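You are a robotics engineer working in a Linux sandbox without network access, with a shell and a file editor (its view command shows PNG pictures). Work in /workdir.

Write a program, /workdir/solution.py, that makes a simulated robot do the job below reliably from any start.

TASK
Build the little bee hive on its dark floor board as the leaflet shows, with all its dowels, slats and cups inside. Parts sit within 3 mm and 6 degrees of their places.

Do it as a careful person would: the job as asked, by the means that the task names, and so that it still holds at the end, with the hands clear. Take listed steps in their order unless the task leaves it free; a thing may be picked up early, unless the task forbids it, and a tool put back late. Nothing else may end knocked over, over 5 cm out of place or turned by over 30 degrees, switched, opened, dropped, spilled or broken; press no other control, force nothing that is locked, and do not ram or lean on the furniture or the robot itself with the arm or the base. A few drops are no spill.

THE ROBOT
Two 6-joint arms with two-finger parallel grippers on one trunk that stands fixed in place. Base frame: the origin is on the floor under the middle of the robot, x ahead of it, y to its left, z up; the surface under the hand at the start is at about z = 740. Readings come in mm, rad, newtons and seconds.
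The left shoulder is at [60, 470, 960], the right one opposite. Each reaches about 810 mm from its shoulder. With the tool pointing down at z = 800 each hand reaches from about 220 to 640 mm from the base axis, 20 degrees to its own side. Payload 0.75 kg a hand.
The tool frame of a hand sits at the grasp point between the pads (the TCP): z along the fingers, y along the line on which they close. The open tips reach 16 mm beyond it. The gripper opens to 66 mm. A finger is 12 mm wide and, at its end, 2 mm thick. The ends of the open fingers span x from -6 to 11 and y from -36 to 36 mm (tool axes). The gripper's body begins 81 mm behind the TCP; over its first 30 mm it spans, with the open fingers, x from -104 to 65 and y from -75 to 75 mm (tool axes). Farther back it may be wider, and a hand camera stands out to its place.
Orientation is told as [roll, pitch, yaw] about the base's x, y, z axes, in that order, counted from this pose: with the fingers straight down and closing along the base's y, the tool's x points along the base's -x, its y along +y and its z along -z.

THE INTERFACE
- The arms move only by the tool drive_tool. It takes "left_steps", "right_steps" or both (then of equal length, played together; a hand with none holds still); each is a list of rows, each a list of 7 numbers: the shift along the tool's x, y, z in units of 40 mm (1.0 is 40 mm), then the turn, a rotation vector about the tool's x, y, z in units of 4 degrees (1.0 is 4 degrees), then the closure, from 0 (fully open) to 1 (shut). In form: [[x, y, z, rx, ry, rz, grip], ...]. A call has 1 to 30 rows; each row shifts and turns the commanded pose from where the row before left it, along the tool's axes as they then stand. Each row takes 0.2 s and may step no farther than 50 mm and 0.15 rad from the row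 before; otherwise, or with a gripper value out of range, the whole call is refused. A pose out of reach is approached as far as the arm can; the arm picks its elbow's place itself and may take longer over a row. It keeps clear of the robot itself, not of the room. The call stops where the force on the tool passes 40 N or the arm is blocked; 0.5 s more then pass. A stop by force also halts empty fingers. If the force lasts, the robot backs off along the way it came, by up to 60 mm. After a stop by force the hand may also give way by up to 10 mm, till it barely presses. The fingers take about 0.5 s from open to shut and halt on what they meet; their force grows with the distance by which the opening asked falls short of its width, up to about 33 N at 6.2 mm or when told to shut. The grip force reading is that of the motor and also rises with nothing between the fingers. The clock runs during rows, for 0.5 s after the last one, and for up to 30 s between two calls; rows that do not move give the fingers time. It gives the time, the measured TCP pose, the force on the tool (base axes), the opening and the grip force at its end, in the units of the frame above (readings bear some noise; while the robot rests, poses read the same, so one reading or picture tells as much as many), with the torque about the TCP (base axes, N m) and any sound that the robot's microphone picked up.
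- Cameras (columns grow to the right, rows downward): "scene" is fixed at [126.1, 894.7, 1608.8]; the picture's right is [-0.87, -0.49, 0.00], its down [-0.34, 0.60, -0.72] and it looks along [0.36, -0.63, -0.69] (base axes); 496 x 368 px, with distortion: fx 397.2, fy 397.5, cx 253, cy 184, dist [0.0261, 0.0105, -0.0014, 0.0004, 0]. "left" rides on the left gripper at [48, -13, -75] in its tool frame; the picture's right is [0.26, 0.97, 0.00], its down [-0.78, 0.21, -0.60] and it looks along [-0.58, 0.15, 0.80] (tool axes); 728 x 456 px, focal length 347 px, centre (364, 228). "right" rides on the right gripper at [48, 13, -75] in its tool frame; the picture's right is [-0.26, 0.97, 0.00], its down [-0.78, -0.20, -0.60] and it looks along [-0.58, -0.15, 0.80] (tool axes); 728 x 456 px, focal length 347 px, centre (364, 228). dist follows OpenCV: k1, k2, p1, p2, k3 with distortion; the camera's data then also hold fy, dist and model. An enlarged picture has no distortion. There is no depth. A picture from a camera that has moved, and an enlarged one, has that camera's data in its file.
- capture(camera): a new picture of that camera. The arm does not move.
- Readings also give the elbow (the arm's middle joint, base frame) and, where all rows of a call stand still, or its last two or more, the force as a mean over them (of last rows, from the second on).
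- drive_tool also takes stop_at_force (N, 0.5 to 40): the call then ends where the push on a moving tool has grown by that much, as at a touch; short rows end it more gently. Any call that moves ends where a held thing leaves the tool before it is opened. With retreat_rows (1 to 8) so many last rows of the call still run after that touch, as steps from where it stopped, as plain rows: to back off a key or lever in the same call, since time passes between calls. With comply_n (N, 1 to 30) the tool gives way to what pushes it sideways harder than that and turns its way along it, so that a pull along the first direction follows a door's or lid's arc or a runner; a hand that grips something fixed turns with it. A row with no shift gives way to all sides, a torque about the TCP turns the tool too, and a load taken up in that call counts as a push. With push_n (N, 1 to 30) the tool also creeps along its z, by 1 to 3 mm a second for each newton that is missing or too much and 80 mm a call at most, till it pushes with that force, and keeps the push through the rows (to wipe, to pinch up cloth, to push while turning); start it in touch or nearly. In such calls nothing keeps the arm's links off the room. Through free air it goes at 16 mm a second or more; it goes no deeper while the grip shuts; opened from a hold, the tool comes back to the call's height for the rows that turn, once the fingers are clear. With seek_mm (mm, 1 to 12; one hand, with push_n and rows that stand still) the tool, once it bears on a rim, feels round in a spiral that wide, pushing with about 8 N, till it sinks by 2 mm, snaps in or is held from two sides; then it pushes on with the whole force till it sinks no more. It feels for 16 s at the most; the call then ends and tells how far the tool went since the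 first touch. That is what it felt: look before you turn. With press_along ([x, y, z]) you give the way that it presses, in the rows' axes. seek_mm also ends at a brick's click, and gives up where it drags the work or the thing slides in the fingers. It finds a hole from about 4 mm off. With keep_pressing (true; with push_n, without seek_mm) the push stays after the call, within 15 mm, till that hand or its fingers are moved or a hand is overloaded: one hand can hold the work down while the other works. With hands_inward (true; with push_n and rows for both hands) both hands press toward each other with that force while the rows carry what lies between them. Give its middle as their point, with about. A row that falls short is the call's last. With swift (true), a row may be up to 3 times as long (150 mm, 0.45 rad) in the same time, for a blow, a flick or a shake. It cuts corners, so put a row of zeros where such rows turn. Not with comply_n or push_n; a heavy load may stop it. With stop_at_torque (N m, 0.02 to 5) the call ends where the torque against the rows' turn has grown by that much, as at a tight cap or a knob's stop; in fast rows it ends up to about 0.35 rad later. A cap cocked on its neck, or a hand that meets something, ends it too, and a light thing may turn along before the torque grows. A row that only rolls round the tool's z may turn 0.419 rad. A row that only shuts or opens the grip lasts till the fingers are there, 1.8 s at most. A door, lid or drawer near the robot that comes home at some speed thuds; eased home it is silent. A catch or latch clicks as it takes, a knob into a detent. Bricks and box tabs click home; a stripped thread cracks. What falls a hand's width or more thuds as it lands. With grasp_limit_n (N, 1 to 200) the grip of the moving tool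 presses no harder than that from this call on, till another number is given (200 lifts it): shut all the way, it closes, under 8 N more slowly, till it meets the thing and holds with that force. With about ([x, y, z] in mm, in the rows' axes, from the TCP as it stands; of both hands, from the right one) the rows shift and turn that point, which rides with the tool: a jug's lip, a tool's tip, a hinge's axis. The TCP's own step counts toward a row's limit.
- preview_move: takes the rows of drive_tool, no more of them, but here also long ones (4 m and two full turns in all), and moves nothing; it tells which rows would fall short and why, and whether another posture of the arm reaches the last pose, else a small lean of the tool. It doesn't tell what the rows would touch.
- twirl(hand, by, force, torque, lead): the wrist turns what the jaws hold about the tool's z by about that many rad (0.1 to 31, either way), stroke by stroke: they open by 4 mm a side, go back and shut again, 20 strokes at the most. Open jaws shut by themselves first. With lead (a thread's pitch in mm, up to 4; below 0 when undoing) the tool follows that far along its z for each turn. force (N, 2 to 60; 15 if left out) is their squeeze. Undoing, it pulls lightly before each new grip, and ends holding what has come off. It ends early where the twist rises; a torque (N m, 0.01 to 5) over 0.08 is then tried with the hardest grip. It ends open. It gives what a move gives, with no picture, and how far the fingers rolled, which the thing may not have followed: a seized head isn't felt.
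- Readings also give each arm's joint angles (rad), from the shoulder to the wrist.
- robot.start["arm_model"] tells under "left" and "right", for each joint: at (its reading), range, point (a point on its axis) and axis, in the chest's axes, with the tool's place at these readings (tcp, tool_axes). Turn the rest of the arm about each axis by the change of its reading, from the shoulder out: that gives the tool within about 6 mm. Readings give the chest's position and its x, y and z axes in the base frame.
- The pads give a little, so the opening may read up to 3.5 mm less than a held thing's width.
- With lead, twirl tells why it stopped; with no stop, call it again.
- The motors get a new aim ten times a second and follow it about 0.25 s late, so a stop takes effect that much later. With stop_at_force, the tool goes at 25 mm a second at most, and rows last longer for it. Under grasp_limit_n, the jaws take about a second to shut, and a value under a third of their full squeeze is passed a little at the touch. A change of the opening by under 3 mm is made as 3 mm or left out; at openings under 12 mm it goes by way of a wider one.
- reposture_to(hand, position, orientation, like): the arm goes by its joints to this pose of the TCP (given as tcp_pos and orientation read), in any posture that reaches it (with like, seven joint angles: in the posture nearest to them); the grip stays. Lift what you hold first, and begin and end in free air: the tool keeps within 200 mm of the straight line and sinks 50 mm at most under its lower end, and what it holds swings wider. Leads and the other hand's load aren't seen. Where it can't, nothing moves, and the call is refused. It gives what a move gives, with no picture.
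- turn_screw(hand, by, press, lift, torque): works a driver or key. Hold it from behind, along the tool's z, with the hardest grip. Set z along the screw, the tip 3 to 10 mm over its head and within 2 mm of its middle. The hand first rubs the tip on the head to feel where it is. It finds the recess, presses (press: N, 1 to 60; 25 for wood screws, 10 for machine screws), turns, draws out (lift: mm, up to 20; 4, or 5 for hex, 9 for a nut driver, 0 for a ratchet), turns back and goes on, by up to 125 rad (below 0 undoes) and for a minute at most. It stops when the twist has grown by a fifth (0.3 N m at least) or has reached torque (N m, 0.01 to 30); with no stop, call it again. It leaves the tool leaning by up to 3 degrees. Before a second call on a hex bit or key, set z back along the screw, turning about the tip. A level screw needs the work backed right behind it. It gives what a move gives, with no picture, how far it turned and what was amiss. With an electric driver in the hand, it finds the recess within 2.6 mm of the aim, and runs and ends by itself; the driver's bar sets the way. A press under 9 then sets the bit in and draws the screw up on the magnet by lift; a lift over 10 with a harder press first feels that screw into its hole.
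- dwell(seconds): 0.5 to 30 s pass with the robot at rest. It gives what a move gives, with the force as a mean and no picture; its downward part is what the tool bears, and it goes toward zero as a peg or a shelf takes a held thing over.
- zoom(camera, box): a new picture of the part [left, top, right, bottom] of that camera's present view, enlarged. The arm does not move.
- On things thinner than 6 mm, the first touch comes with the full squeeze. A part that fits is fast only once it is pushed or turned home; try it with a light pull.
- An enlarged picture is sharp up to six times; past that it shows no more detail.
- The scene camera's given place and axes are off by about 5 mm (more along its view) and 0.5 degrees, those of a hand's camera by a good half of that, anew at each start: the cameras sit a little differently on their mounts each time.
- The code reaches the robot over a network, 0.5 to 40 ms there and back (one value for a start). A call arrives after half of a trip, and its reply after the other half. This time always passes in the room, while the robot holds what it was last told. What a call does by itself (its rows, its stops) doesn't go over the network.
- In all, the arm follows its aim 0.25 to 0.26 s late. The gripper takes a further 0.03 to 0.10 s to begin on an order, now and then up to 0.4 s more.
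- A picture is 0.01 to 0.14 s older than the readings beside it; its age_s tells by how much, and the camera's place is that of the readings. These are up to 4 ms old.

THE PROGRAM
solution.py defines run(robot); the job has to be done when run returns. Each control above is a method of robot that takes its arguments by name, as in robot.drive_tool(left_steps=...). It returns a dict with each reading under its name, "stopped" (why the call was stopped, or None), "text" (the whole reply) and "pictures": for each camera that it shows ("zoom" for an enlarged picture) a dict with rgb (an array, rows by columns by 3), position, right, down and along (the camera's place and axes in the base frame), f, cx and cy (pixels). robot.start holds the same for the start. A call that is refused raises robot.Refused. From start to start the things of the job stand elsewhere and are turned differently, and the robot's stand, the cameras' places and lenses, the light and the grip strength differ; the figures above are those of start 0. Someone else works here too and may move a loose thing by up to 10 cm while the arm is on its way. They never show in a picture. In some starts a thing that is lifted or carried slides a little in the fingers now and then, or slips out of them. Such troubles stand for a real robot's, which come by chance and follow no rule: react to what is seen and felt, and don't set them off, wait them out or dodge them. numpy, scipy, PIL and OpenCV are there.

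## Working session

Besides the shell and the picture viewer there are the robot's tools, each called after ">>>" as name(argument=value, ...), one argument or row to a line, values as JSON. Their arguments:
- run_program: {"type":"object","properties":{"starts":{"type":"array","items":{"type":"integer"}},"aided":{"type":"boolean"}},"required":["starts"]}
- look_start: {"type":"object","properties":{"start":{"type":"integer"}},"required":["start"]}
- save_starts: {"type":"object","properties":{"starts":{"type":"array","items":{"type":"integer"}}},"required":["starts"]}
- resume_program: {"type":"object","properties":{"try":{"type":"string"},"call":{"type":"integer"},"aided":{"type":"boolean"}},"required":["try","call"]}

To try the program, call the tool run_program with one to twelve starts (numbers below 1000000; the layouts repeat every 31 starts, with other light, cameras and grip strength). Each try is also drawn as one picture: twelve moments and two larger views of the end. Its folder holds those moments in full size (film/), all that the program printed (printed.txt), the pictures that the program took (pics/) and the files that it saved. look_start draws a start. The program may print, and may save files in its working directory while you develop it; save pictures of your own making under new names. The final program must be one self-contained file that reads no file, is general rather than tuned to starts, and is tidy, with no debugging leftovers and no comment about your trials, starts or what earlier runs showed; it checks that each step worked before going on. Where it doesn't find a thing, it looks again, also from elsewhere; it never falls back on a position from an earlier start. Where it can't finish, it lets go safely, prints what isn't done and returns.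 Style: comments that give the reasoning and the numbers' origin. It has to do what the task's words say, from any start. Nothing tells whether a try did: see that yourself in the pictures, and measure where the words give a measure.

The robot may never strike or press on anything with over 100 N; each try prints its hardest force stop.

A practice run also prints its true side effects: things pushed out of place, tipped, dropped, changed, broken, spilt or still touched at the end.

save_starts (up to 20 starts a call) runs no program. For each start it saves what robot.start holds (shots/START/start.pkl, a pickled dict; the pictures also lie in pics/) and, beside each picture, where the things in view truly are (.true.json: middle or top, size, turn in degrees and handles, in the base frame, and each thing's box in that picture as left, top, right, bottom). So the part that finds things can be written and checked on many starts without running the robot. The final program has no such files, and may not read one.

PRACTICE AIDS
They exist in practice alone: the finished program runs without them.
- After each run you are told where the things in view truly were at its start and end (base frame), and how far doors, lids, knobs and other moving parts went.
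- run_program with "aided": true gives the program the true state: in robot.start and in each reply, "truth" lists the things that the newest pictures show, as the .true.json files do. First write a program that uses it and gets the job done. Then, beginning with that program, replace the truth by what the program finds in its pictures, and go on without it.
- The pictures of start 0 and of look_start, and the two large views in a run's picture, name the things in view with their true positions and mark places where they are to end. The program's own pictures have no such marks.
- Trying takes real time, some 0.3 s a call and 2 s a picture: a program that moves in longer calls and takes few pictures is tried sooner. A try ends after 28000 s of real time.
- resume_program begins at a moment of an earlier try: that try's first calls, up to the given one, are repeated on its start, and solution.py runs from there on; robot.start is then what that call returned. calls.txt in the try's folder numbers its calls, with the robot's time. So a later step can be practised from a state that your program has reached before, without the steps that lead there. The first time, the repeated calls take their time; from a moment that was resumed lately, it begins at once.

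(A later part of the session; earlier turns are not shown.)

```bash
cd /workdir && cat src/f_arm.py src/g_bench.py
```

```text
# ---------------------------------------------------------------------------------------------
# The arms.  Link lengths and joint ranges are those of robot.start["arm_model"].
# ---------------------------------------------------------------------------------------------

UPPER_ARM, FOREARM, HAND = np.array([59.55, 0, 300]), 300.0, 199.7
DOWN = np.diag([-1.0, 1.0, -1.0])       # the tool's axes with the fingers straight down
# Only one posture is used: elbow up and short of stretched (0.2), wrist bent down.
LOWEST = np.array([-2.2, -1.2, 0.36, -2.6, 0.25, -2.9])
HIGHEST = np.array([2.2, 1.215, 2.6, 2.6, 2.1, 2.9])
STOPS = np.array([[-3.05, -1.81, 0.2, -3.05, -1.83, -3.05], [3.05, 1.218, 3.1, 3.05, 2.19, 3.05]])


def shoulder(hand):
    return shift(60, -470 * SIDE[hand], 960)


def chain(hand, q):
    """The tool's pose on the shoulder, and each joint's axis and a point on it."""
    s, q = SIDE[hand], np.transpose(q)
    upper = rot(2, s * q[0]) @ rot(1, q[1])
    fore = upper @ rot(1, q[2])
    bent = fore @ rot(2, s * q[3]) @ rot(1, q[4])
    elbow = upper @ UPPER_ARM
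    wrist = elbow + FOREARM * fore[..., 2]
    axes = [s * UP + 0 * elbow, upper[..., 1], fore[..., 1], s * fore[..., 2], bent[..., 1], s * bent[..., 2]]
    points = [0 * elbow, 0 * elbow, elbow, wrist, wrist, wrist]
    return pose(bent @ rot(2, s * q[5]), wrist + HAND * bent[..., 2]), np.array(axes), np.array(points)


def joint_jacobian(hand, q):
    """The tool's shift and turn, in base axes, for a turn of each joint."""
    T, axes, points = chain(hand, q)
    return np.c_[np.cross(axes, T[:3, 3] - points), axes].T


def solve(hand, T):
    """The joint angles for tool poses on the shoulder; out of reach, the elbow is stretched."""
    s, upper, kink = SIDE[hand], norm(UPPER_ARM), np.arctan2(UPPER_ARM[0], UPPER_ARM[2])
    w = T[..., :3, 3] - HAND * T[..., :3, 2]
    waist = np.arctan2(w[..., 1], w[..., 0])
    bend = np.arccos(np.clip(((w * w).sum(-1) - upper ** 2 - FOREARM ** 2) / (2 * upper * FOREARM), -1, 0.997))
    lift = np.arctan2(norm(w[..., :2], axis=-1), w[..., 2]) - kink - np.arctan2(
        FOREARM * np.sin(bend), upper + FOREARM * np.cos(bend))
    M = np.swapaxes(rot(2, waist) @ rot(1, lift + bend + kink), -1, -2) @ T[..., :3, :3]
    return np.stack([s * waist, lift, bend + kink, s * np.arctan2(M[..., 1, 2], M[..., 0, 2]),
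                     np.arccos(np.clip(M[..., 2, 2], -1, 1)), s * np.arctan2(M[..., 2, 1], -M[..., 2, 0])], -1)


def slack(q):
    """How far, in rad, the joints are from the nearest end of the range in use."""
    return np.minimum(q - LOWEST, HIGHEST - q).min(-1)


def pointing(heading, tilt):
    """The tool's axes with the fingers tilted from straight down toward the heading."""
    return rot(2, heading) @ rot(1, -np.asarray(tilt)) @ DOWN


class Links(Frame):
    """The arm from the shoulder to the tool.  Its local is the joints' offsets from their readings."""

    def __init__(self, belief, base, hand):
        # Seen against the parts, the wrist's readings are off by some degrees, the others by under one.
        super().__init__(belief, base, np.zeros(6), rad([0.8, 0.5, 0.6, 3, 3.5, 3.5]))
        self.hand, self.q = hand, None

    def stepped(self, step):
        return self.local if step is None else self.local + step[self.index]

    def on_parent(self, step):
        return chain(self.hand, self.q + self.stepped(step))[0]

    def own_jacobian(self):
        _, axes, points = chain(self.hand, self.q + self.local)
        return adjoint(self.parent.T) @ np.c_[np.cross(points, axes), axes].T


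# The gripper in its tool frame, measured in pictures of it; a finger's y counts from its face.
TIP_X, TIP_Z = 2.9, 16.0                # the middle of a fingertip's edge, which is 9.5 mm long
FINGER = [np.array([(-1.9, 0.2, 16), (7.6, 0.2, 16), (7.6, 2.9, 16), (-1.9, 2.9, 16), (18.5, 4, -36),
                    (18.5, 24, -36), (-20.5, 5, -36), (-20.5, 24, -36)]),
          np.array([(x, y, z) for x, z in ((18, -36), (26, -42), (29.5, -50), (27, -58), (20, -75),
                                           (-20, -36), (-28, -54), (-24, -75)) for y in (4.5, 26)])]
BODY = [np.array(list(itertools.product(*sides)), float) for sides in (
    ((-32, 32), (-76, 76), (-108, -70)),        # the rail
    ((25, 68), (-28, 28), (-92, -66)),          # the camera
    ((-106, -25), (-28, 28), (-145, -95)),      # the housing opposite it
    ((-34, 34), (-34, 34), (-240, -100)))]      # the wrist
FULL_GAP = 66.0


def fingers(gap):
    return [(piece + [0, gap / 2, 0]) * [1, k, 1] for k in (-1, 1) for piece in FINGER]


def finger_edges(gap):
    s = Shape()
    for k in (-1, 1):
        y = gap / 2 + 0.2
        s.line((-1.9, k * y, 16), (7.6, k * y, 16))
        s.line((-1.9, k * y, 16), (-19.7, k * (y + 4.9), -34))
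        s.line((7.6, k * (y + 2.9), 16), (13.9, k * (y + 15.2), -14))
    return s


class Lag:
    """By how much an arm's joints fall behind their aims, learnt as it moves (a Kalman filter).

    The unknowns, six of each: how far the commanded pose is from the one kept count of (a twist
    about the shoulder), the joints' softness (rad for each N m), their friction (rad), and a rest
    that holds only near one posture.  The first values were fitted to readings of this kind of arm.
    """

    REST = rad([0.08, 0.1, 0.1, 0.05, 0.05, 0.05])
    SCATTER = spread(0.8, 0.11)         # every row that moves is aimed amiss by about this much
    DRIFT = spread(0.08, 0.008)         # and this much of it stays

    def __init__(self, hand):
        self.hand = hand
        self.x = rad([*[0] * 6, 0.16, 0.16, 0.15, 1, 0.8, 1, 0.27, 0.25, 0.33, 0.12, 0.07, 0.24, *[0] * 6])
        self.P = np.diag(rad([*[0] * 6, 0, 0.015, 0.025, 0.12, 0.15, 0, 0.07, 0.05, 0.08, 0.04, 0.04, 0.06,
                              *np.degrees(self.REST)]) ** 2)

    def forget_rest(self, keep):
        self.x[18:] *= keep
        self.P[18:] *= keep
        self.P[:, 18:] *= keep
        self.P[18:, 18:] += np.diag(self.REST ** 2 * (1 - keep ** 2))

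    def stray(self, aim, sigma):
        """Allows that the commanded pose has strayed from aim by about sigma."""
        L = adjoint(pose(p=aim[:3, 3])) * sigma
        self.P[:6, :6] += L @ L.T

    def terms(self, q, way, load, at):
        """The lag for each unknown.  way is 1, -1 or 0 (at rest) for each joint; the load is a force
        in base axes that acts at a place in the tool frame."""
        T, axes, points = chain(self.hand, q)
        forces = [(1, 0.8 * GRAVITY, 0.68 * points[2]), (2, 0.73 * GRAVITY, 0.38 * points[2] + 0.62 * points[3]),
                  (5, 0.77 * GRAVITY, apply(T, (-8, 0, -135))), (5, load, apply(T, at))]
        torque = sum((np.cross(point - points, force) * axes).sum(1) * (np.arange(6) <= last) / 1000
                     for last, force, point in forces)
        friction = 1 + np.abs(torque) * [0, 0.26, 0.09, 0.5, 0.7, 0]        # it grows with the load
        offset = np.linalg.solve(joint_jacobian(self.hand, q), adjoint(pose(p=-T[:3, 3])))
        return np.c_[offset, np.diag(torque), np.diag(-way * friction), np.eye(6)]

    def learn(self, aim, q, terms, miss, doubt):
        """Takes in by how much the joints missed q, and gives the commanded pose as it then seems.
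        A miss far out of the usual, as when the hand has met something, counts only if it repeats."""
        J = joint_jacobian(self.hand, q)
        scatter = np.linalg.solve(J, np.diag(self.SCATTER))
        S = terms @ self.P @ terms.T + scatter @ scatter.T + np.diag(doubt ** 2)
        surprise = max(1, miss @ np.linalg.solve(S, miss) / 20)
        gain = self.P @ terms.T @ inv(S) / surprise ** 2
        self.x, self.P = self.x + gain @ miss, self.P - gain @ terms @ self.P
        if surprise > 2:
            self.stray(aim, 0.3 * np.abs(J @ miss))
        aim, self.x[:6] = twist(self.x[:6]) @ aim, 0
        return aim


class Arm:
    """Moves one arm, in terms of where its tool truly is.

    The motors are aimed past the wanted angles by what the joints will lag: the sag under the
    arm's weight, and the friction against the way each joint turns.
    """

    WANDER = spread(0.45, 0.13)         # what the offsets of base and joints leave unexplained

    def __init__(self, robot, belief, hand):
        self.robot, self.belief, self.hand, s = robot, belief, hand, SIDE[hand]
        self.base = Frame(belief, None, shoulder(hand), spread([12, 4, 1.5], [0.3, 0.3, 0]))
        self.links = Links(belief, self.base, hand)
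        self.tool = Frame(belief, self.links, np.eye(4), self.WANDER)
        mount = pose(rot(2, rad(90 + 14.85 * s)) @ rot(0, rad(-36.65)), (48.3, 12.6 * s, -74.9))
        self.camera = Frame(belief, self.tool, mount, spread([2, 2, 5], 0.3))
        self.tips = Part(belief, "fingers", self.tool, np.eye(4), spread(0, 0))
        self.held, self.load, self.grip, self.lag, self.open_view = None, 0.0, 0.0, Lag(hand), None
        self.note(robot.start)
        self.restart(spread(1.5, 0.15))

    def restart(self, sigma):
        """Starts counting the commanded pose anew: the arm hangs under it by its sag."""
        self.wanted, self.way = self.q, np.zeros(6, int)
        self.aim = chain(self.hand, self.q - self.terms(self.q) @ self.lag.x)[0]
        self.lag.stray(self.aim, sigma)

    @property
    def aligned(self):
        """Whether pictures have told how far the wrist's readings are off."""
        return self.belief.P[self.links.index, self.links.index].diagonal().max() < rad(1) ** 2

    def note(self, reply):
        """Takes in the readings.  The joint angles come in coarse steps, so the pose refines them."""
        h = self.hand
        q = np.delete(reply[h + "_joint angles"], 2)
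        read = pose(Rotation.from_euler("xyz", reply[h + "_orientation"]).as_matrix() @ DOWN, reply[h + "_tcp_pos"])
        noise = spread(0.1, 0.05)
        J = joint_jacobian(h, q) / noise[:, None]
        miss = between(shoulder(h) @ chain(h, q)[0], read) / noise
        self.q = q + np.linalg.solve(J.T @ J + np.eye(6) / 0.001 ** 2, J.T @ miss)
        self.gap, self.force = reply[h + "_finger_gap"], np.array(reply[h + "_wrist_force"])
        self.suppose(self.q)

    def suppose(self, q):
        """Sets the frames to these readings.  What wanders is forgotten over about half a rad."""
        if self.links.q is not None:
            self.belief.fade(self.tool, np.exp(-2 * norm(q - self.links.q)), self.WANDER)
        self.links.q = q

    def joints_for(self, T):
        """The readings at which the tool truly is at T."""
        return solve(self.hand, inv(self.base.T) @ T @ inv(self.tool.local)) - self.links.local

    def tool_at(self, q):
        return self.base.T @ chain(self.hand, q + self.links.local)[0] @ self.tool.local

    def terms(self, q, push=0):
        if self.held:
            return self.lag.terms(q, self.way, self.load * GRAVITY - push, apply(self.held.local, (0, 0, 20)))
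        return self.lag.terms(q, self.way, np.zeros(3) - push, (TIP_X, 0, TIP_Z))

    def drive(self, aims):
        """Sends the motors through these joint angles, one to a row (0.2 s)."""
        rows = []
        for q in np.clip(aims, *STOPS):
            step = between(self.aim, chain(self.hand, q)[0])
            pieces = int(max(norm(step[:3]) / 48, norm(step[3:]) / 0.145)) + 1      # a row's limits
            for _ in range(pieces):
                before, self.aim = self.aim, moved(self.aim, step / pieces)
                rows.append([*map(float, untwist(inv(before) @ self.aim) / spread(40, 4)), self.grip])
        self.lag.stray(self.aim, Lag.DRIFT * np.sqrt(len(rows)))
        for k in range(0, len(rows), 30):
            self.send(rows[k:k + 30])

    def send(self, rows, **options):
        try:
            reply = self.robot.drive_tool(**{self.hand + "_steps": rows}, **options)
        except self.robot.Refused as refusal:
            self.restart(spread(1.5, 0.15))
            raise Trouble("a move of the %s arm was refused: %s" % (self.hand, refusal))
        self.note(reply)
        if reply["stopped"] or "out of reach" in reply["text"]:       # either one changes the commanded pose
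            self.restart(spread(6, 0.7))
            raise Trouble("the %s arm was stopped: %s" % (self.hand, reply["stopped"] or "out of reach"))

    def follow(self, path, push=0, onward=False):
        """Moves through these readings, one to a row, while the hand presses with the force push.
        With onward it carries on from where the last move was to end, not from where it did, and so
        leaves joints alone that needn't turn."""
        self.lag.forget_rest(np.exp(-2 * norm(path[-1] - self.wanted)))
        last, aims = self.wanted if onward else self.q, []
        for q in path:
            turning = np.abs(q - last) > rad(0.1)
            self.way = np.where(turning, np.sign(q - last), self.way).astype(int)
            last = np.where(turning, q, last)
            aims.append(q - self.terms(q, push) @ self.lag.x)
        self.wanted = path[-1]
        self.drive(aims)
        move_note(self, path, aims, push, onward)

    def fly(self, path, onward=False):
        """Moves through free air, and learns from where it ends.  A joint that hardly turned may have
        stuck anywhere within its friction, and one that ended fast hasn't settled."""
        steps = np.diff([self.q, *path], axis=0)
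        self.follow(path, onward=onward)
        idle = steps[-3:].sum(0) * self.way < rad(0.7)
        doubt = rad(0.06) + idle * rad([0.2, 0.5, 0.4, 0.15, 0.1, 0.25]) + 0.04 * np.abs(steps[-1])
        self.aim = self.lag.learn(self.aim, self.wanted, self.terms(self.wanted), self.q - self.wanted, doubt)

    def rows_between(self, a, b, pace):
        """Readings on a straight line from a to b, about pace mm of the hand's way apart, eased."""
        step = joint_jacobian(self.hand, (a + b) / 2) @ (b - a)
        count = int(max(norm(step[:3]), 300 * norm(step[3:]), 200 * np.abs(b - a).max()) / pace) + 1
        s = np.linspace(0, 1, count + 1 + (count > 2))[1:]
        return a + (0.5 * s + 0.25 - 0.25 * np.cos(np.pi * s))[:, None] * (b - a)

    def line(self, start, end, pace):
        """Readings that take the tool on a straight line between two poses, about pace mm apart."""
        step = between(start, end)
        count = int(max(norm(step[:3]), 150 * norm(step[3:])) / pace) + 1
        path = self.joints_for(np.array([moved(start, step * k / count) for k in range(1, count + 1)]))
        if slack(path).min() < -0.17 or np.abs(path[0] - self.q).max() > 1:
            note("reach", self.q, path)
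            raise Trouble("the %s arm can't reach there" % self.hand)
        return path

    def go(self, T, pace=15):
        self.fly(self.line(self.tool.T, T, pace))

    def approach(self, T):
        """Comes to T from a little above, to about a mm.  Small steps
        stick, so every joint turns by a degree or more, the way it will turn on going farther down;
        the others' ways are picked so that the hand comes in as steeply as it can."""
        q = self.joints_for(T)
        down = q - self.joints_for(shift(z=12) @ T)
        ways = np.array(list(itertools.product((-1, 1), repeat=6)))
        ways = ways[((ways * down > 0) | (np.abs(down) < rad(0.3))).all(1)]
        steps = ways * np.maximum(np.abs(down), rad([0.8, 0.8, 0.8, 1.3, 1.3, 1.3]))
        motion = steps @ joint_jacobian(self.hand, q)[:3].T
        step = steps[np.argmin(norm(motion[:, :2], axis=1) + 0.5 * motion[:, 2] - 0.3 * ways @ self.way)]
        self.fly(q - np.array([1, 1, 0.6, 0.25, 0])[:, None] * step)

    def polar(self, inward, radius, z, tilt):
        """A tool pose by its angle from straight ahead (degrees, toward the other arm) and its tilt."""
        heading = rad(inward) * SIDE[self.hand]
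        return pose(pointing(heading, rad(tilt)), apply(shoulder(self.hand) @ turn(2, heading), (radius, 0, z - 960)))

    def ask_gap(self, gap):
        self.grip = float(np.clip(1 - gap / FULL_GAP, 0, 1))

    def set_grip(self, gap, **options):
        self.ask_gap(gap)
        self.send([[0] * 6 + [self.grip]], **options)

    def picture(self, masked=True):
        """A view from the hand's camera.  It is up to 0.14 s old, so the arm first comes to rest."""
        time.sleep(0.3)
        view = View(self.robot.capture(camera=self.hand)["pictures"][self.hand], self)
        for piece in fingers(self.gap) if masked else ():
            view.paint_robot(apply(inv(self.camera.local), piece), view.f / 110)
        if masked and self.gap > FULL_GAP - 2:
            self.open_view = view       # tells what the open fingers hide
        return view

    def find_mount(self):
        """The camera sits some mm off its told place; its own view of the fingers tells how."""
        for gap in (FULL_GAP, 30, 12, FULL_GAP):
            self.set_grip(gap)
            self.tips.shape = finger_edges(self.gap)
            fit = Fit(self.picture(masked=False), [self.tips])
            if fit.quality()[0] > 0.6:
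                fit.accept()


# ---------------------------------------------------------------------------------------------
# The bench: both arms, and the things found on the table
# ---------------------------------------------------------------------------------------------

# What there is to find, big things first: they set the arms right and hide less than they show.
THINGS = dict(nest=1, brood=1, lid=1, honey=1, floor=1, tray=1, leaflet=1, slat=3, rest=1, plate=1, cup=2,
              bung=1, dowel=6)
# Turns and shifts after which a part looks much the same, and that its marks have to tell apart.
QUARTERS, SLIDES = turn(2, rad([0, 90, 180, 270])), np.array([0, -10, 10, -20, 20])
LOOK_ALIKE = dict(nest=QUARTERS, brood=QUARTERS, honey=QUARTERS, floor=QUARTERS, lid=QUARTERS[:2],
                  tray=QUARTERS[::2], plate=QUARTERS[::2], slat=shift(x=SLIDES), rest=shift(y=SLIDES))
REST_H = 12.0


class Bench:
    def __init__(self, robot):
        self.robot, self.belief, self.parts = robot, Belief(), []
        self.arms = {hand: Arm(robot, self.belief, hand) for hand in SIDE}
        self.rng = np.random.default_rng(1)

    def all(self, kind):
        return [part for part in self.parts if part.kind == kind]

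    def relief(self, without=(), hands=()):
        return Relief(pieces_of(part for part in self.parts if part not in without)
                      + [apply(arm.tool.T, piece) for arm in hands for piece in BODY + fingers(arm.gap)])

    def expected(self, part, view, extra=0):
        """How many points of the part's edges the view should show; a mark counts so much extra."""
        back = inv(view.T)
        edges = Edges(view, part, {p: back @ p.T for p in [part, *self.parts]}, 6)
        return len(edges.uv) + extra * edges.marks.sum()

    def evidence(self, part, views, most):
        """Fits the part in the views that show most of it.  Gives the share of its edges that was
        found, and the number of marks found less those missed."""
        counts = np.array([self.expected(part, view, 10 * (part.kind == "slat")) for view in views])
        found, marks = np.zeros(2), 0.0
        for k in np.argsort(-counts)[:most]:
            if counts[k] >= max(10, 0.15 * counts.max()):
                fit = Fit(views[k], [part], self.parts, 6000)
                (share, n), (mark_share, mark_n) = fit.quality(), fit.quality(marks=True)
                found, marks = found + [share * n, n], marks + (mark_share - 0.5) * mark_n
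                if share > (0.7 if part.shape.big else 0.55):
                    fit.accept()
        return found[0] / max(found[1], 15), marks

    def confirm(self, kind, T, views, sigma, former):
        """Takes up a part near T if the edges bear it out.  In doubt it is turned as it was before."""
        before, best = self.belief.save(), None
        for change in LOOK_ALIKE.get(kind, [np.eye(4)]):
            self.belief.restore(before)
            part = Part(self.belief, kind, None, T @ change, spread(0, 0))
            self.belief.loosen(part, sigma, pose(p=T[:3, 3]))
            share, marks = self.evidence(part, views, 4)
            marks += 0 if former is None else 10 * part.T[:3, 0] @ former[:3, 0]
            note("confirm", kind, (T @ change)[:2, 3].round(), part.T[:2, 3].round(), round(share, 2), round(marks))
            if share > 0.5 and (best is None or marks > best[0]):
                best = marks, part, self.belief.save()
        self.belief.restore(best[2] if best else before)
        if best:
            self.parts.append(best[1])
            return best[1]

    def hunt(self, kind, views, wanted, stances=None, former=None):
        """Looks in these views for so many more parts of a kind; gives those that it found."""
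        relief, shape, found = self.relief(), SHAPES[kind], []

        def allowed(T):
            reach = np.minimum(*(norm(T[:, :2, 3] - shoulder(hand)[:2, 3], axis=1) for hand in SIDE))
            return (reach < 900) & (T[:, 0, 3] > 150) & (relief.height(T[:, :3, 3], 5) < T[:, 2, 3] + 2)

        stances = stances or [shift(z=TABLE + REST_H * (kind == "slat"))]
        palettes = [Palette(view, self.parts, self.rng) for view in views]
        aligned, least = views[0].arm.aligned, 0.25
        if kind == "rest":      # it has the table's colour, but lies under the three slats
            slats = np.array([slat.T for slat in self.all("slat")])
            guesses = [(1, upright(*slats[:, :2, 3].mean(0), TABLE, yaw_of(slats[0])))] if len(slats) == 3 else []
        elif aligned:
            guesses = candidates(shape, stances, palettes, allowed, 2 * wanted + 2, self.rng)
            least += 0.04 * len(views)
        else:                   # as yet the views don't agree with one another: each makes its own guess
            guesses = [guess for p in palettes for guess in candidates(shape, stances, [p], allowed, 1, self.rng)]
            guesses = sorted(guesses, key=lambda guess: -guess[0])[:4]
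        off = 2 + np.ptp(shape.cloud[:, :2], axis=0).mean() / 20 + 15 * (not aligned)
        sigma = spread([off, off, 0.1], [0.1, 0.1, 2 if kind == "rest" else 6])
        for score, T in guesses:
            if len(found) < wanted and (kind == "rest" or score > least and allowed(T[None])[0]):
                note("score", round(score, 1))
                if part := self.confirm(kind, T, views, sigma, former):
                    found.append(part)
                    relief = self.relief()
        return found

    def align(self, views):
        """Sets the arms right by the big parts, clearest views first.  True fits find 80 to 95 % of
        the edges; one that takes the inside of a wall for its outside finds about half."""
        big = [part for part in self.parts if part.shape.big]
        counts = np.array([[self.expected(part, view) for part in big] + [0] for view in views])
        for k in np.argsort(-counts.max(1)):
            parts = [part for part, count in zip(big, counts[k]) if count > 70]
            while parts:
                fit = Fit(views[k], parts, self.parts, 6000)
                good = [part for part in parts if fit.quality(part)[0] > 0.72]
                if good == parts:
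                    fit.accept()
                    break
                parts = good

    def missing(self):
        return {kind: count - len(self.all(kind)) for kind, count in THINGS.items() if count > len(self.all(kind))}

    def take_stock(self, views):
        """Finds what is missing.  First each arm is set right by a big part on its own side."""
        known = list(self.parts)
        for hand, arm in self.arms.items():
            own = [view for view in views if view.arm is arm]
            for kind in ("nest", "brood", "honey", "lid")[::-SIDE[hand]]:
                if own and not arm.aligned and not self.all(kind):
                    self.hunt(kind, own, 1)
                    self.align(own)
        for kind, count in self.missing().items():
            self.hunt(kind, views, count)
            if kind == "floor":
                self.align(views)
        for arm in self.arms.values():
            arm.suppose(arm.q)
        for part in self.parts:
            if part not in known:
                self.belief.loosen(part, spread([0.7, 0.7, 0], [0, 0, 0.3]))

    def find_area(self, views):
        """The table is known to be there between the things on it and up to its front edge, which is
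        the nearest line along which all views show a strong change of colour."""
        corners = np.vstack(pieces_of(self.parts))[:, :2]
        front, ys = corners[:, 0].min(), np.percentile(corners[:, 1], (2, 98))
        lines = grid(front - 200, front + 10, -250, 450, TABLE, TABLE, 5).reshape(141, -1, 3)
        change, seen = 0, 1
        for view in views:
            uv, depth = view.project(apply(inv(view.T), lines))
            shown, colours = view.free(uv) & (depth > 50), view.colours(uv)
            step, level = contrast(colours[:, :-4], colours[:, 4:])
            shown = shown[:, :-4] & shown[:, 4:]
            change, seen = change + (np.minimum(step / level, 0.4) * shown).sum(0), seen + shown.sum(0)
        edge = min(lines[0, 1:-3, 0][change / seen > 0.7 * max(change / seen)].max(), front)
        note("edge", edge, front)
        self.area = ConvexHull(np.vstack([corners, [(edge, y) for y in ys]])).equations
```

```bash
cd /workdir && cat src/h_plan.py
```

```text
# ---------------------------------------------------------------------------------------------
# Planning: which hand takes a part how, where it sets it down on the way, and the arm's route
# ---------------------------------------------------------------------------------------------

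def filled(corners, pitch):
    """Points about pitch apart throughout the convex hull of the corners, the corners among them."""
    s = np.linspace(0, 1, 25)[:, None, None, None]
    points = np.vstack([corners, (s * corners + (1 - s) * corners[:, None]).reshape(-1, 3)])
    return np.vstack([corners, points[np.unique(np.round(points / pitch), axis=0, return_index=True)[1]]])


def shell(corners, pitch):
    """Points on the faces of a block."""
    points = grid(*np.c_[corners.min(0), corners.max(0)].ravel(), pitch)
    return points[((points == corners.min(0)) | (points == corners.max(0))).any(1)]


FINGER_CLOUD = np.vstack([filled(FINGER[0], 6), filled(FINGER[1], 16)])
BODY_CLOUD = np.vstack([shell(corners, 20) for corners in BODY])


def finger_cloud(gap):
    return np.vstack([(FINGER_CLOUD + [0, gap / 2, 0]) * [1, k, 1] for k in (-1, 1)])


def hand_cloud(arm):
    """Points all over the hand and under what it holds, in the tool frame."""
    held = [apply(arm.held.local, arm.held.shape.cloud)] if arm.held else []
    return np.vstack([finger_cloud(arm.gap), BODY_CLOUD, *held])


TILTS = rad([-20, -10, 0, 10, 20, 28, 35, 41, 46, 50, 54])


class Handling:
    """How a kind of part is taken.

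    The fingers close level, across a width, at one of the places (x, y and the heading of the
    tool's tilt), and their lowest corner stays at the height low; the pads bear on the part inset
    mm from their tips.  The part looks the same in so many turns about its upright axis.
    """

    def __init__(self, kind, width, places, low, inset, turns, kg=0.0, squeeze=200):
        self.width, self.opening, self.kg, self.squeeze = width, width + 14, kg, squeeze
        self.turns, self.fingers = turn(2, np.arange(turns) * 2 * np.pi / turns), finger_cloud(self.opening)
        x, y, heading, cost, tilt = np.array([(*place, tilt) for place in places for tilt in TILTS]).T
        R = pointing(heading, tilt)
        G = pose(R, np.c_[x, y, 0 * x] - R @ [TIP_X, 0, TIP_Z - inset])
        G[:, 2, 3] += low - apply(G, FINGER[0])[..., 2].min(1)
        alone = Relief([piece + [500, 0, TABLE] for piece in SHAPES[kind].pieces])
        fits = alone.headroom(shift(500, 0, TABLE) @ G, BODY_CLOUD, 4) > 4
        # Tilted a little, the camera gets the best look under the fingers.
        self.grasps, self.costs = G[fits], (cost + ((tilt - 0.25) / 0.6) ** 2)[fits]


def walls(at, quarters, costs=(0, 0, 0, 0), nearer=(0, 22)):
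    """Places on walls this far from the middle, counted from the one at the back.  A place nearer
    to the hand than the wall's middle gains reach, but the weight then twists the pads."""
    return [(at * np.cos(a) - d * np.cos(heading), at * np.sin(a) - d * np.sin(heading), heading, costs[k] + d / 6)
            for k in quarters for a in [k * np.pi / 2] for heading in (a - np.pi / 2, a + np.pi / 2) for d in nearer]


MIDDLE, AROUND = [(0, 0, 0, 0)], 24
HANDLING = {kind: Handling(kind, *how) for kind, how in dict(
    nest=(20, walls(70, range(4), (1, 0, 1, 0)), NEST_H - 24, 14, 1, 0.3),      # notched walls hold less well
    brood=(20, walls(70, range(4)), BROOD_H - 24, 14, 1, 0.25),
    honey=(20, walls(70, range(4)), HONEY_H - 24, 14, 1, 0.3),
    lid=(17, walls(50, (0,)), LID_TOP + 2.5, 8, 2, 0.26),
    plate=(5, walls(0, (0,), nearer=(0,)), 41, 4, 1),
    slat=(12, [(x, 0, 0, abs(x) / 40) for x in (0, -20, -35)], 2.5, 4, 2),
    dowel=(10, MIDDLE, 18, 5, AROUND),
    cup=(28, MIDDLE, 12, 6, AROUND, 0, 12),
    bung=(24, MIDDLE, 17, 5, AROUND)).items()}
RELAY_COST = 4.0
LEVER = 80.0            # a box's turn counts by how far it moves the dowels, which are about this far out


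def awkwardness(arm, hand, T, relief, lift):
    """For tool poses, how near they come to the arm's limits and to things; inf if too near."""
    near = norm(T[:, :3, 3] - HAND * T[:, :3, 2] - arm.base.T[:3, 3], axis=1) < 610
    room = np.full(len(T), -1.0)
    room[near] = np.minimum(*(slack(arm.joints_for(shift(z=z) @ T[near])) for z in (0, lift)))
    cost = np.where(room > 0.02, 3 * np.maximum(1 - room / 0.35, 0) ** 2, np.inf)
    for cloud, margin, least, penalty in ((hand, 2, 0.5, np.inf), (BODY_CLOUD, 10, 5, np.inf),
                                          (hand, 7, 0.5, 1.5), (BODY_CLOUD, 20, 18, 1.5)):
        left = np.flatnonzero(np.isfinite(cost))
        cost[left[relief.headroom(T[left], cloud, margin) < least]] += penalty
    return cost


class Stances:
    """What each hold (a hand and a grasp) costs with the part at each of some poses, at the best
    of the turns that look the same."""

    def __init__(self, arms, how, poses, relief, lift=30, holds=True):
        self.poses = poses[:, None] @ how.turns
        costs = np.full((*self.poses.shape[:2], len(arms), len(how.grasps)), np.inf)
        for k, tried in enumerate(np.broadcast_to(holds, costs[0, 0].size).reshape(len(arms), -1)):
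            T = self.poses[:, :, None] @ how.grasps[tried]
            cost = awkwardness(arms[k], how.fingers, T.reshape(-1, 4, 4), relief, lift)
            costs[:, :, k, tried] = cost.reshape(T.shape[:3]) + how.costs[tried]
        costs = costs.reshape(*self.poses.shape[:2], -1)
        self.turn, self.cost = costs.argmin(1), costs.min(1)

    def pose(self, place, hold):
        return self.poses[place, self.turn[place, hold]]


class Leg:
    """One pick and place: the hand, the tool's pose on the part, and the part's pose at the end."""

    def __init__(self, arm, grasp, end, final, cost):
        self.arm, self.grasp, self.end, self.final, self.cost = arm, grasp, end, final, cost


def free_spots(bench, part, relief):
    """Poses at which the part would stand free on the table, and a cost for those with little room."""
    how, corners = HANDLING[part.kind], np.vstack(part.shape.pieces)
    size = np.ptp(corners[:, :2], axis=0).min()
    spots = grid(200, 750, -650, 750, TABLE, TABLE, 12 if size > 100 else 24)
    spots = spots[(spots[:, :2] @ bench.area[:, :2].T + bench.area[:, 2]).max(1) < -35]
    spots = spots[relief.height(spots, int(size / 2) + 8) == TABLE]
    yaws = yaw_of(bench.all("floor")[0].T) + np.arange(AROUND // len(how.turns)) * 2 * np.pi / AROUND
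    T = (pose(p=spots)[:, None] @ turn(2, yaws)).reshape(-1, 4, 4)
    foot = grid(*np.c_[corners.min(0), corners.max(0)][:2].ravel(), 0, 0, 12)
    T = T[relief.headroom(T, foot, 10) >= 0]
    # Where few turns fit, a pose is rare and comes first; among the rest, chance thins them out.
    _, spot, fits = np.unique(T[:, :2, 3], axis=0, return_inverse=True, return_counts=True)
    T = T[np.argsort(fits[spot.ravel()] * bench.rng.random(len(T)))]
    return T, np.where(relief.headroom(T, foot, 22) >= 0, 0, 1.5)


def plan_leg(bench, part, goal, lift, relays=2, chance=0):
    """The first leg of the cheapest way to bring the part to the goal.  Chance adds up to so
    much to the cost of each hold, so that one that has failed isn't tried over and over."""
    arms, how, relief = list(bench.arms.values()), HANDLING[part.kind], bench.relief([part])
    start = Stances(arms, how, part.T[None], relief)
    start.cost += chance * bench.rng.random(start.cost.shape)
    end = Stances(arms, how, goal[None], relief, lift)
    to_go, via = end.cost[0], np.full(end.cost.shape[1], -1)
    for count in range(1, relays + 1):
        if (start.cost[0] + to_go).min() <= count * RELAY_COST + 3 * count - 2 + start.cost.min() + end.cost.min():
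            break
        holds = np.isfinite(start.cost[0]) | np.isfinite(end.cost[0]) | (count > 1)
        spots, tight = (x[:300000 // len(how.turns) // holds.sum()] for x in free_spots(bench, part, relief))
        if len(spots):
            spots, to_go, via = Stances(arms, how, spots, relief, holds=holds), end.cost[0], 0 * via - 1
            for _ in range(count):
                onward = spots.cost + (RELAY_COST + tight + (spots.cost + to_go).min(1))[:, None]
                via = np.where(onward.min(0) < to_go, onward.argmin(0), via)
                to_go = np.minimum(onward.min(0), to_go)
    hold = np.argmin(start.cost[0] + to_go)
    cost = start.cost[0, hold] + to_go[hold]
    if not np.isfinite(cost):
        raise Trouble("no hand can bring the %s to its place" % part.kind)
    # The grasp is told on the part as it is known, so the end is turned back by as much.
    spin = inv(part.T) @ start.pose(0, hold)
    there = end.pose(0, hold) if via[hold] < 0 else spots.pose(via[hold], hold)
    arm, grasp = divmod(hold, len(how.grasps))
    return Leg(arms[arm], spin @ how.grasps[grasp], there @ inv(spin), via[hold] < 0, cost)


def misfits(boxes, floor):
    """How each box stands against the floor board: x, y, and its turn in mm at LEVER from its middle."""
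    T = inv(floor.T) @ np.array([box.T for box in boxes])
    return np.c_[T[:, :2, 3], LEVER * yaw_of(T)]


def lacking(boxes, floor, ways):
    """How far the first box should go along each way.  Those on it ride along and may go too far,
    which matters most toward the back: no hand reaches round to push from there."""
    lack = -misfits(boxes, floor) @ ways.T / (ways * ways).sum(-1)
    return lack[0] - (lack[0] - lack.min(0)) * np.where(ways[..., 0] > 0.5, 0.5, 0.15)


def plan_nudge(bench, boxes, floor):
    """The best push of the shut fingertips on a side of the first box, if one is worth while.  Gives
    the arm and, in the box's frame, the tool's pose at the touch and the way that the box will go."""
    side, along, swing, tilt = np.array(list(itertools.product(
        rad([0, 90, 180, 270]), range(-60, 61, 20), rad(range(-60, 61, 12)), rad(range(20, 75, 10))))).T
    # Pushed off its middle, a box turns too: its friction acts about 90 mm out.
    box, ways = boxes[0], np.c_[np.cos(side), np.sin(side), -along * LEVER / 90 ** 2]
    gain = lacking(boxes, floor, ways) * norm(ways, axis=1)
    R, corners = pointing(swing, tilt), np.vstack(fingers(0))
    ahead = R[:, 0] @ corners.T
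    leads = ahead.max(1) > ahead[:, corners[:, 2] < TIP_Z].max(1) + 6       # only the very tips may touch
    tip = (R @ corners[ahead.argmax(1), :, None])[..., 0]
    face = turn(2, side) @ shift(-80, along, box.shape.blocks[0, :, 2].mean())
    good = np.flatnonzero(leads & (gain > 1.1))
    near = box.T @ (face @ shift(x=-5) @ pose(R, -tip))[good]
    options = [(cost + abs(swing[k]) - 3 * gain[k], k, arm) for arm in bench.arms.values()
               for k, cost in zip(good, awkwardness(arm, finger_cloud(0), near, bench.relief(), 30)) if cost < np.inf]
    if options:
        _, k, arm = min(options, key=lambda option: option[0])
        note("NUDGE", box.kind, arm.hand, np.degrees([side[k], swing[k], tilt[k]]), along[k], "gain %.1f" % gain[k])
        return arm, face[k] @ pose(R[k], -tip[k]), ways[k]


def route(arm, goal, relief):
    """Joint angles to pass on the way to the goal's: straight, or by way of poses farther up and in."""
    cloud = hand_cloud(arm)

    def retreats(q):
        T = arm.tool_at(q)
        out = (T[:3, 3] - arm.base.T[:3, 3]) * [1, 1, 0]
        moves = [up * UP - back * out / norm(out) for up in (30, 70, 120, 180, 250) for back in (0, 50, 120, 200)
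                 if norm(out) - back > 230]
        found = arm.joints_for(pose(p=np.reshape(moves, (-1, 3))) @ T)
        return [q, *found[(slack(found) > 0) & (np.abs(found - q).max(1) < 1.3)]]

    def length(a, b):
        return norm((b - a) * [450, 450, 300, 150, 150, 100])

    def risk(a, b):
        """Grows with the way that is spent within 25 mm of something, or so low that a box that has
        been moved could be met, or with the part leaning; it is inf if the way touches something."""
        T = arm.tool_at(np.linspace(a, b, int(length(a, b) / 12) + 2))
        if relief.headroom(T[1:-1], cloud, 5).min(initial=9) < 1:
            return np.inf
        lean = lean_of(T @ arm.held.local) - lean_of(T[[0, -1]] @ arm.held.local).max() if arm.held else 0
        low = TABLE + NEST_H + 10 - apply(T, cloud)[..., 2].min(1)
        return length(a, b) * np.mean(np.clip(25 - relief.headroom(T, cloud, 25), 0, 40) / 2 + np.clip(low, 0, 10) / 4
                                      + 8 * np.maximum(lean - 0.15, 0))

    firsts = [(length(arm.q, q) + risk(arm.q, q), q) for q in retreats(arm.q)]
    lasts = [(length(q, goal) + risk(q, goal), q) for q in retreats(goal)]
    best, way = np.inf, None
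    for least, a, b in sorted(((c + d + length(a, b), a, b) for c, a in firsts for d, b in lasts), key=lambda w: w[0]):
        if least < best and (cost := least + risk(a, b)) < best:
            best, way = cost, [a, b, goal]
    if way is None:
        raise Trouble("there is no free way for the %s arm" % arm.hand)
    return way


def vantages(bench, arm, parts, at, distance, hands=()):
    """Tool poses from which the open hand's camera looks at a point, with their costs: how many mm
    of doubt a picture would leave of the parts' places, and a little for the arm's way."""
    out = at - arm.base.T[:3, 3]
    heading, tilt, side, row = np.array(list(itertools.product(
        np.arctan2(out[1], out[0]) + rad([-45, 0, 45]), rad(range(-25, 55, 15)), rad([-30, 0, 30]), (-0.45, -0.15)))).T
    R = rot(2, heading) @ rot(1, -tilt) @ rot(0, side) @ DOWN
    ahead = np.c_[0 * row, row, 1 + 0 * row] * (distance / np.hypot(1, row))[:, None]       # in the upper half
    T = pose(R, at - (R @ apply(arm.camera.local, ahead)[..., None])[..., 0])
    q, cloud = arm.joints_for(T), np.vstack([finger_cloud(FULL_GAP), BODY_CLOUD])
    good = (slack(q) > 0.08) & (bench.relief(hands=hands).headroom(T, cloud, 20) > 20)
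    near = {p: p.T for p in bench.parts if p in parts or norm(p.T[:3, 3] - at) < 250}

    def doubt(part, T):
        back, size = inv(T @ arm.camera.local), np.ptp(part.shape.points, axis=0).max() / 2
        e = Edges(arm.open_view, part, {p: back @ near[p] for p in near}, 8)
        J = e.slope(back @ near[part]) / e.noise[:, None]
        return np.sqrt(inv(J.T @ J / 4 + np.diag(spread(3, 3) ** -2)).diagonal() @ [1, 1, 4, size ** 2, size ** 2, 0])

    return [(sum(doubt(part, T) for part in parts) + 0.1 * norm(q - arm.q), T) for T, q in zip(T[good], q[good])]
```

```bash
cd /workdir && cat src/i_skills.py
```

```text
# ---------------------------------------------------------------------------------------------
# Skills: look, travel, pick up and set down
# ---------------------------------------------------------------------------------------------

PARKED = (-50, 240, 1080, 0)


class Worker(Bench):
    working = None          # the arm whose turn it is

    def other(self, arm):
        return next(other for other in self.arms.values() if other is not arm)

    def travel(self, arm, T):
        goal = arm.joints_for(T)
        if slack(goal) < -0.01:
            raise Trouble("the %s arm can't reach there" % arm.hand)
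        path = [arm.q]
        for q in route(arm, goal, self.relief([arm.held], [self.other(arm)])):
            if np.abs(q - path[-1]).max() > 1e-6:
                path += list(arm.rows_between(path[-1], q, 30 if arm.held else 42))
        arm.fly(path[1:] or path)
        note("travel", arm.hand, len(path), deg6(between(T, arm.tool.T)))

    def park(self, arm):
        if norm(arm.tool.T[:3, 3] - arm.polar(*PARKED)[:3, 3]) > 80:
            self.travel(arm, arm.polar(*PARKED))

    def take_turn(self, arm):
        """Only one arm works at a time; the other waits beside the table."""
        self.working = arm
        self.park(self.other(arm))

    def free_hand(self, arm):
        """Opens the empty hand fully, where there is room for that."""
        self.rise(arm, 6)
        arm.set_grip(FULL_GAP)

    def look_round(self, again=True):
        """Looks over the whole table with both hands for what is missing; again, from other places."""
        views, aside, z = [], again * self.rng.uniform(5, 20), 1070 - again * self.rng.uniform(20, 50)
        for arm in self.arms.values():
            self.take_turn(arm)
            self.free_hand(arm)
            for k, inward in enumerate((58, 32, 5, -22)):
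                for radius, tilt in ((240, -22), (370, -8), (505, 5))[::(-1) ** k]:
                    T = arm.polar(inward - aside, radius + 30 * (k == 0), z, tilt + 8 * (k == 0))
                    if slack(arm.joints_for(T)) > 0 and self.relief().headroom(T[None], hand_cloud(arm), 20) > 20:
                        self.travel(arm, T)
                        views.append(arm.picture())
        self.take_stock(views)
        return views

    def survey(self):
        for arm in self.arms.values():
            self.travel(arm, arm.polar(-22, 240, 1070, -22))
            arm.find_mount()
        views = self.look_round(again=False)
        for _ in range(2):
            if self.missing():
                views += self.look_round()
        if not self.all("floor"):
            raise Trouble("the floor board can't be found")
        self.find_area(views)

    def in_view(self, view):
        back, shown = inv(view.T), []
        for part in self.parts:
            uv, depth = view.project(apply(back @ part.T, part.shape.points[::7]))
            if (((uv > 0) & (uv < view.size)).all(1) & (depth > 20) & (depth < 450)).any():
                shown.append(part)
        return shown

    def match(self, view, skip=()):
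        """Corrects the belief by a view.  Gives, for each part that should show, the share of its
        edges that were found and their number.  Parts that don't fit have no say."""
        shown = self.in_view(view)
        parts, seen = [p for p in shown if p.kind != "leaflet" and p not in skip], {}
        while parts:
            fit = Fit(view, parts, shown)
            seen.update({part: fit.quality(part) for part in parts})
            good = [part for part in parts if seen[part][0] > 0.5 and seen[part][1] > 5]
            if all(seen[part][1] <= 5 for part in parts if part not in good):
                fit.accept()
                break
            parts = good
        picture_note(view, fit if parts else None, seen)
        return seen

    def look(self, arm, skip=()):
        """Takes a picture and matches it.  A part that plainly isn't there is noted as lost."""
        def hive_share(seen):
            shares, counts = np.array([(0.6, 10), *(seen[part] for part in seen if part.built)]).T
            return shares @ counts / counts.sum()

        view, floor = arm.picture(), self.all("floor")[0]
        state_note(self, view)
        before = self.belief.save()
        seen = self.match(view, skip)
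        if hive_share(seen) < 0.55:         # the hive may have been pushed along
            after = self.belief.save()
            self.belief.restore(before)
            self.belief.loosen(floor, spread([6, 6, 0], [0, 0, 2.5]))
            again = self.match(view, skip)
            if hive_share(again) > 0.62:
                seen = again
            else:
                self.belief.restore(after)
        for part, (share, count) in seen.items():
            if part is not arm.held and not part.built and count > 25:
                part.lost = share < (0.55 if part.lost else 0.35)
        floor.lost = hive_share(seen) < 0.4 or floor.lost and hive_share(seen) < 0.65
        return view, seen

    def refit(self, view, part, sigma, about=None):
        """Allows that the part has moved by about sigma, and keeps that only if its edges bear it out."""
        before = self.belief.save()
        self.belief.loosen(part, sigma, about)
        fit = Fit(view, [part], self.in_view(view), 6000)
        share, count = fit.quality()
        note("  refit", part.kind, "%.0f/%d" % (100 * share, count))
        if share > 0.55 and count > 10:
            fit.accept()
            return share
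        self.belief.restore(before)
        return 0

    def look_in_hand(self, arm, give):
        """Looks at the held part, which may have given by so many mm, and at what lies round it.
        Where hardly any of it shows, it is taken to be as it was."""
        part, pads = arm.held, arm.tool.T @ shift(z=8)
        self.belief.loosen(part, give * spread([1, 0.1, 1], [0.3, 2, 0.3]), pads)
        before = part.local  # dev
        view, seen = self.look(arm)
        share, count = seen.get(part, (0, 0))
        if share < 0.6 and not self.refit(view, part, spread([4, 0.3, 4], [1, 8, 1]), pads) and count > 30:
            raise Trouble("the %s isn't in the hand as it was taken" % part.kind)
        note("   slid", deg6(untwist(shift(z=-8) @ part.local @ inv(before) @ shift(z=8))))

    def rise(self, arm, clear=12):
        """Goes straight up till what the hand holds is clear of all that is near, or it could open."""
        cloud = np.vstack([hand_cloud(arm), *(finger_cloud(gap) for gap in (45, FULL_GAP) if not arm.held)])
        up = clear - self.relief([arm.held]).headroom(arm.tool.T[None], cloud, 5)[0]
        if up > 0:
            arm.go(shift(z=up) @ arm.tool.T, 10)

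    def go_to_see(self, parts, at, distance, seen_from=()):
        """Takes a hand to where it sees the parts round a point best, and not from where they have
        been seen.  The hand at work is liked better than the one that is parked."""
        eyes = np.reshape([view.T[:3, 3] for view in seen_from] + [[0, 0, 0]], (-1, 3))
        for arms in ([self.working], self.arms.values()):
            options = [(cost + 5 * np.exp(-(norm(eyes - T[:3, 3], axis=1).min() / 150) ** 2), arm, T)
                       for arm in arms for cost, T in vantages(self, arm, parts, at, distance)]
            if options:
                _, arm, T = min(options, key=lambda option: option[0])
                self.take_turn(arm)
                self.free_hand(arm)
                self.travel(arm, T)
                return arm
        raise Trouble("no hand can look at the %s" % parts[0].kind)

    def search(self, part, anew=False):
        """Finds a lost part, or finds any part anew.  The hive is known by its topmost big part."""
        group = [p for p in self.parts if p.built] if part.built else [part]
        sign = max(group, key=lambda p: (p.shape.big, p.T[2, 3]))
        former, views = sign.T, []
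        for offset in [(0, 0, 0), (0, 0, 0), *ring(130, 0, 5)]:
            try:
                arm = self.go_to_see([sign], former[:3, 3] + offset, 330, views)
            except Trouble:
                continue
            views.append(self.look(arm)[0])
            if not part.lost and not anew:
                return
            if len(views) > 1:
                levels = [former[2, 3]] if part.built else [TABLE, TABLE + REST_H][:1 + (part.kind == "slat")]
                known, before = self.parts, self.belief.save()
                self.parts = [p for p in known if p not in group]
                found = [p.T for p in self.hunt(sign.kind, views, 1, [shift(z=z) for z in levels], former)]
                self.belief.restore(before)
                self.parts = known
                if found:
                    self.belief.put(part, None, found[0] @ inv(sign.T) @ part.T, spread([2, 2, 0.3], [0.2, 0.2, 1]))
                    part.lost = False
                    note("FOUND", part.kind, deg6(between(former, found[0])))
                    return
                if not part.lost:
                    return
        if part.built:
            raise Trouble("the hive can't be found")
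        self.parts.remove(part)
        self.look_round()

    def take_hold(self, part, leg):
        """Closes the fingers on the part; gives the twist by which they missed the planned grasp."""
        arm, how = leg.arm, HANDLING[part.kind]

        def tool(z=0):
            return shift(z=z) @ part.T @ leg.grasp

        self.take_turn(arm)
        arm.ask_gap(how.opening)
        clear = np.vstack(pieces_of([part]))[:, 2].max() + 6 - apply(tool(), FINGER[0])[:, 2].min()
        hovers = tool(clear + np.array([15, 30, 30, 15, 0])) @ shift(z=[-30, -15, 0, 0, 0])     # the best view first
        self.travel(arm, hovers[np.argmax(np.minimum(slack(arm.joints_for(hovers)), 0.02))])
        view, seen = self.look(arm)
        part.lost = seen.get(part, (0,))[0] < 0.55 and not self.refit(view, part, spread([4, 4, 0.3], [0.3, 0.3, 4]))
        if any(p.lost for p in self.parts):
            raise Trouble("something isn't where it was")
        arm.go(tool(clear + 12), 20)
        for attempt in range(4):
            for _ in range(3):
                arm.approach(tool(clear))
                off = between(tool(clear), arm.tool.T)
                note(" near", deg6(off))
                if norm(off[:2]) < 2.5:
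                    break
            arm.fly(arm.line(tool(clear), tool(), 7), onward=True)
            if attempt == 0:
                self.look(arm)
            off = between(tool(), arm.tool.T)
            note(" down", deg6(off), arm.force)
            if part.lost:
                raise Trouble("the %s isn't between the fingers" % part.kind)
            if norm(off[:2]) < 2.5 and abs(off[2]) < 2.2:
                break
            arm.go(tool(clear))
        else:
            raise Trouble("the fingers don't get down round the %s" % part.kind)
        off = untwist(inv(arm.tool.T) @ tool())
        arm.set_grip(0, grasp_limit_n=how.squeeze)
        note(" gap", arm.gap, deg6(between(tool(), arm.tool.T)))
        if abs(arm.gap - how.width + 1) > 3:
            part.lost = True
            raise Trouble("the fingers missed the %s" % part.kind)
        return off

    def pick(self, part, leg):
        arm, off = leg.arm, self.take_hold(part, leg)
        self.belief.put(part, arm.tool, twist(off * [1, 0, 1, 0, 1, 0]) @ inv(leg.grasp), spread(0, 0))
        self.belief.loosen(part, spread([0.5, 0.3, 0.7], [0.6, 0.5, 0.6]), arm.tool.T @ shift(z=8))
        arm.held, arm.load = part, HANDLING[part.kind].kg
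        arm.go(shift(z=30) @ arm.tool.T, 10)
        self.look_in_hand(arm, 0.8)

    def release(self, arm, opening):
        """Eases the arm where it stands, so that it doesn't spring when the fingers open."""
        arm.held, arm.way = None, 0 * arm.way
        arm.follow([arm.q])
        arm.set_grip(opening)
        self.rise(arm)

    def let_go(self, arm, parent):
        self.belief.attach(arm.held, parent)
        self.release(arm, HANDLING[arm.held.kind].opening)

    def shake(self):
        """Pushing may have moved the hive on the table, and each box on its dowels."""
        for part in self.parts:
            if part.built and part.shape.big:
                self.belief.loosen(part, spread([1, 1, 0], [0, 0, 0.4]) * (1 if part.kind == "floor" else 0.6))

    def set_down(self, arm, end):
        """Stands the held part on the table."""
        part = arm.held

        def tool(z):
            return shift(z=z) @ end @ inv(part.local)

        self.travel(arm, tool(25))
        self.look_in_hand(arm, 0.4)
        arm.approach(tool(4))
        arm.follow(arm.line(tool(4), tool(0), 2), -3 * UP, onward=True)
        note(" set", deg6(between(end, part.T)), arm.force)
        self.let_go(arm, None)
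        self.belief.put(part, None, on_table(part.T), spread([1.5, 1.5, 0.2], [0.1, 0.1, 1]))
```

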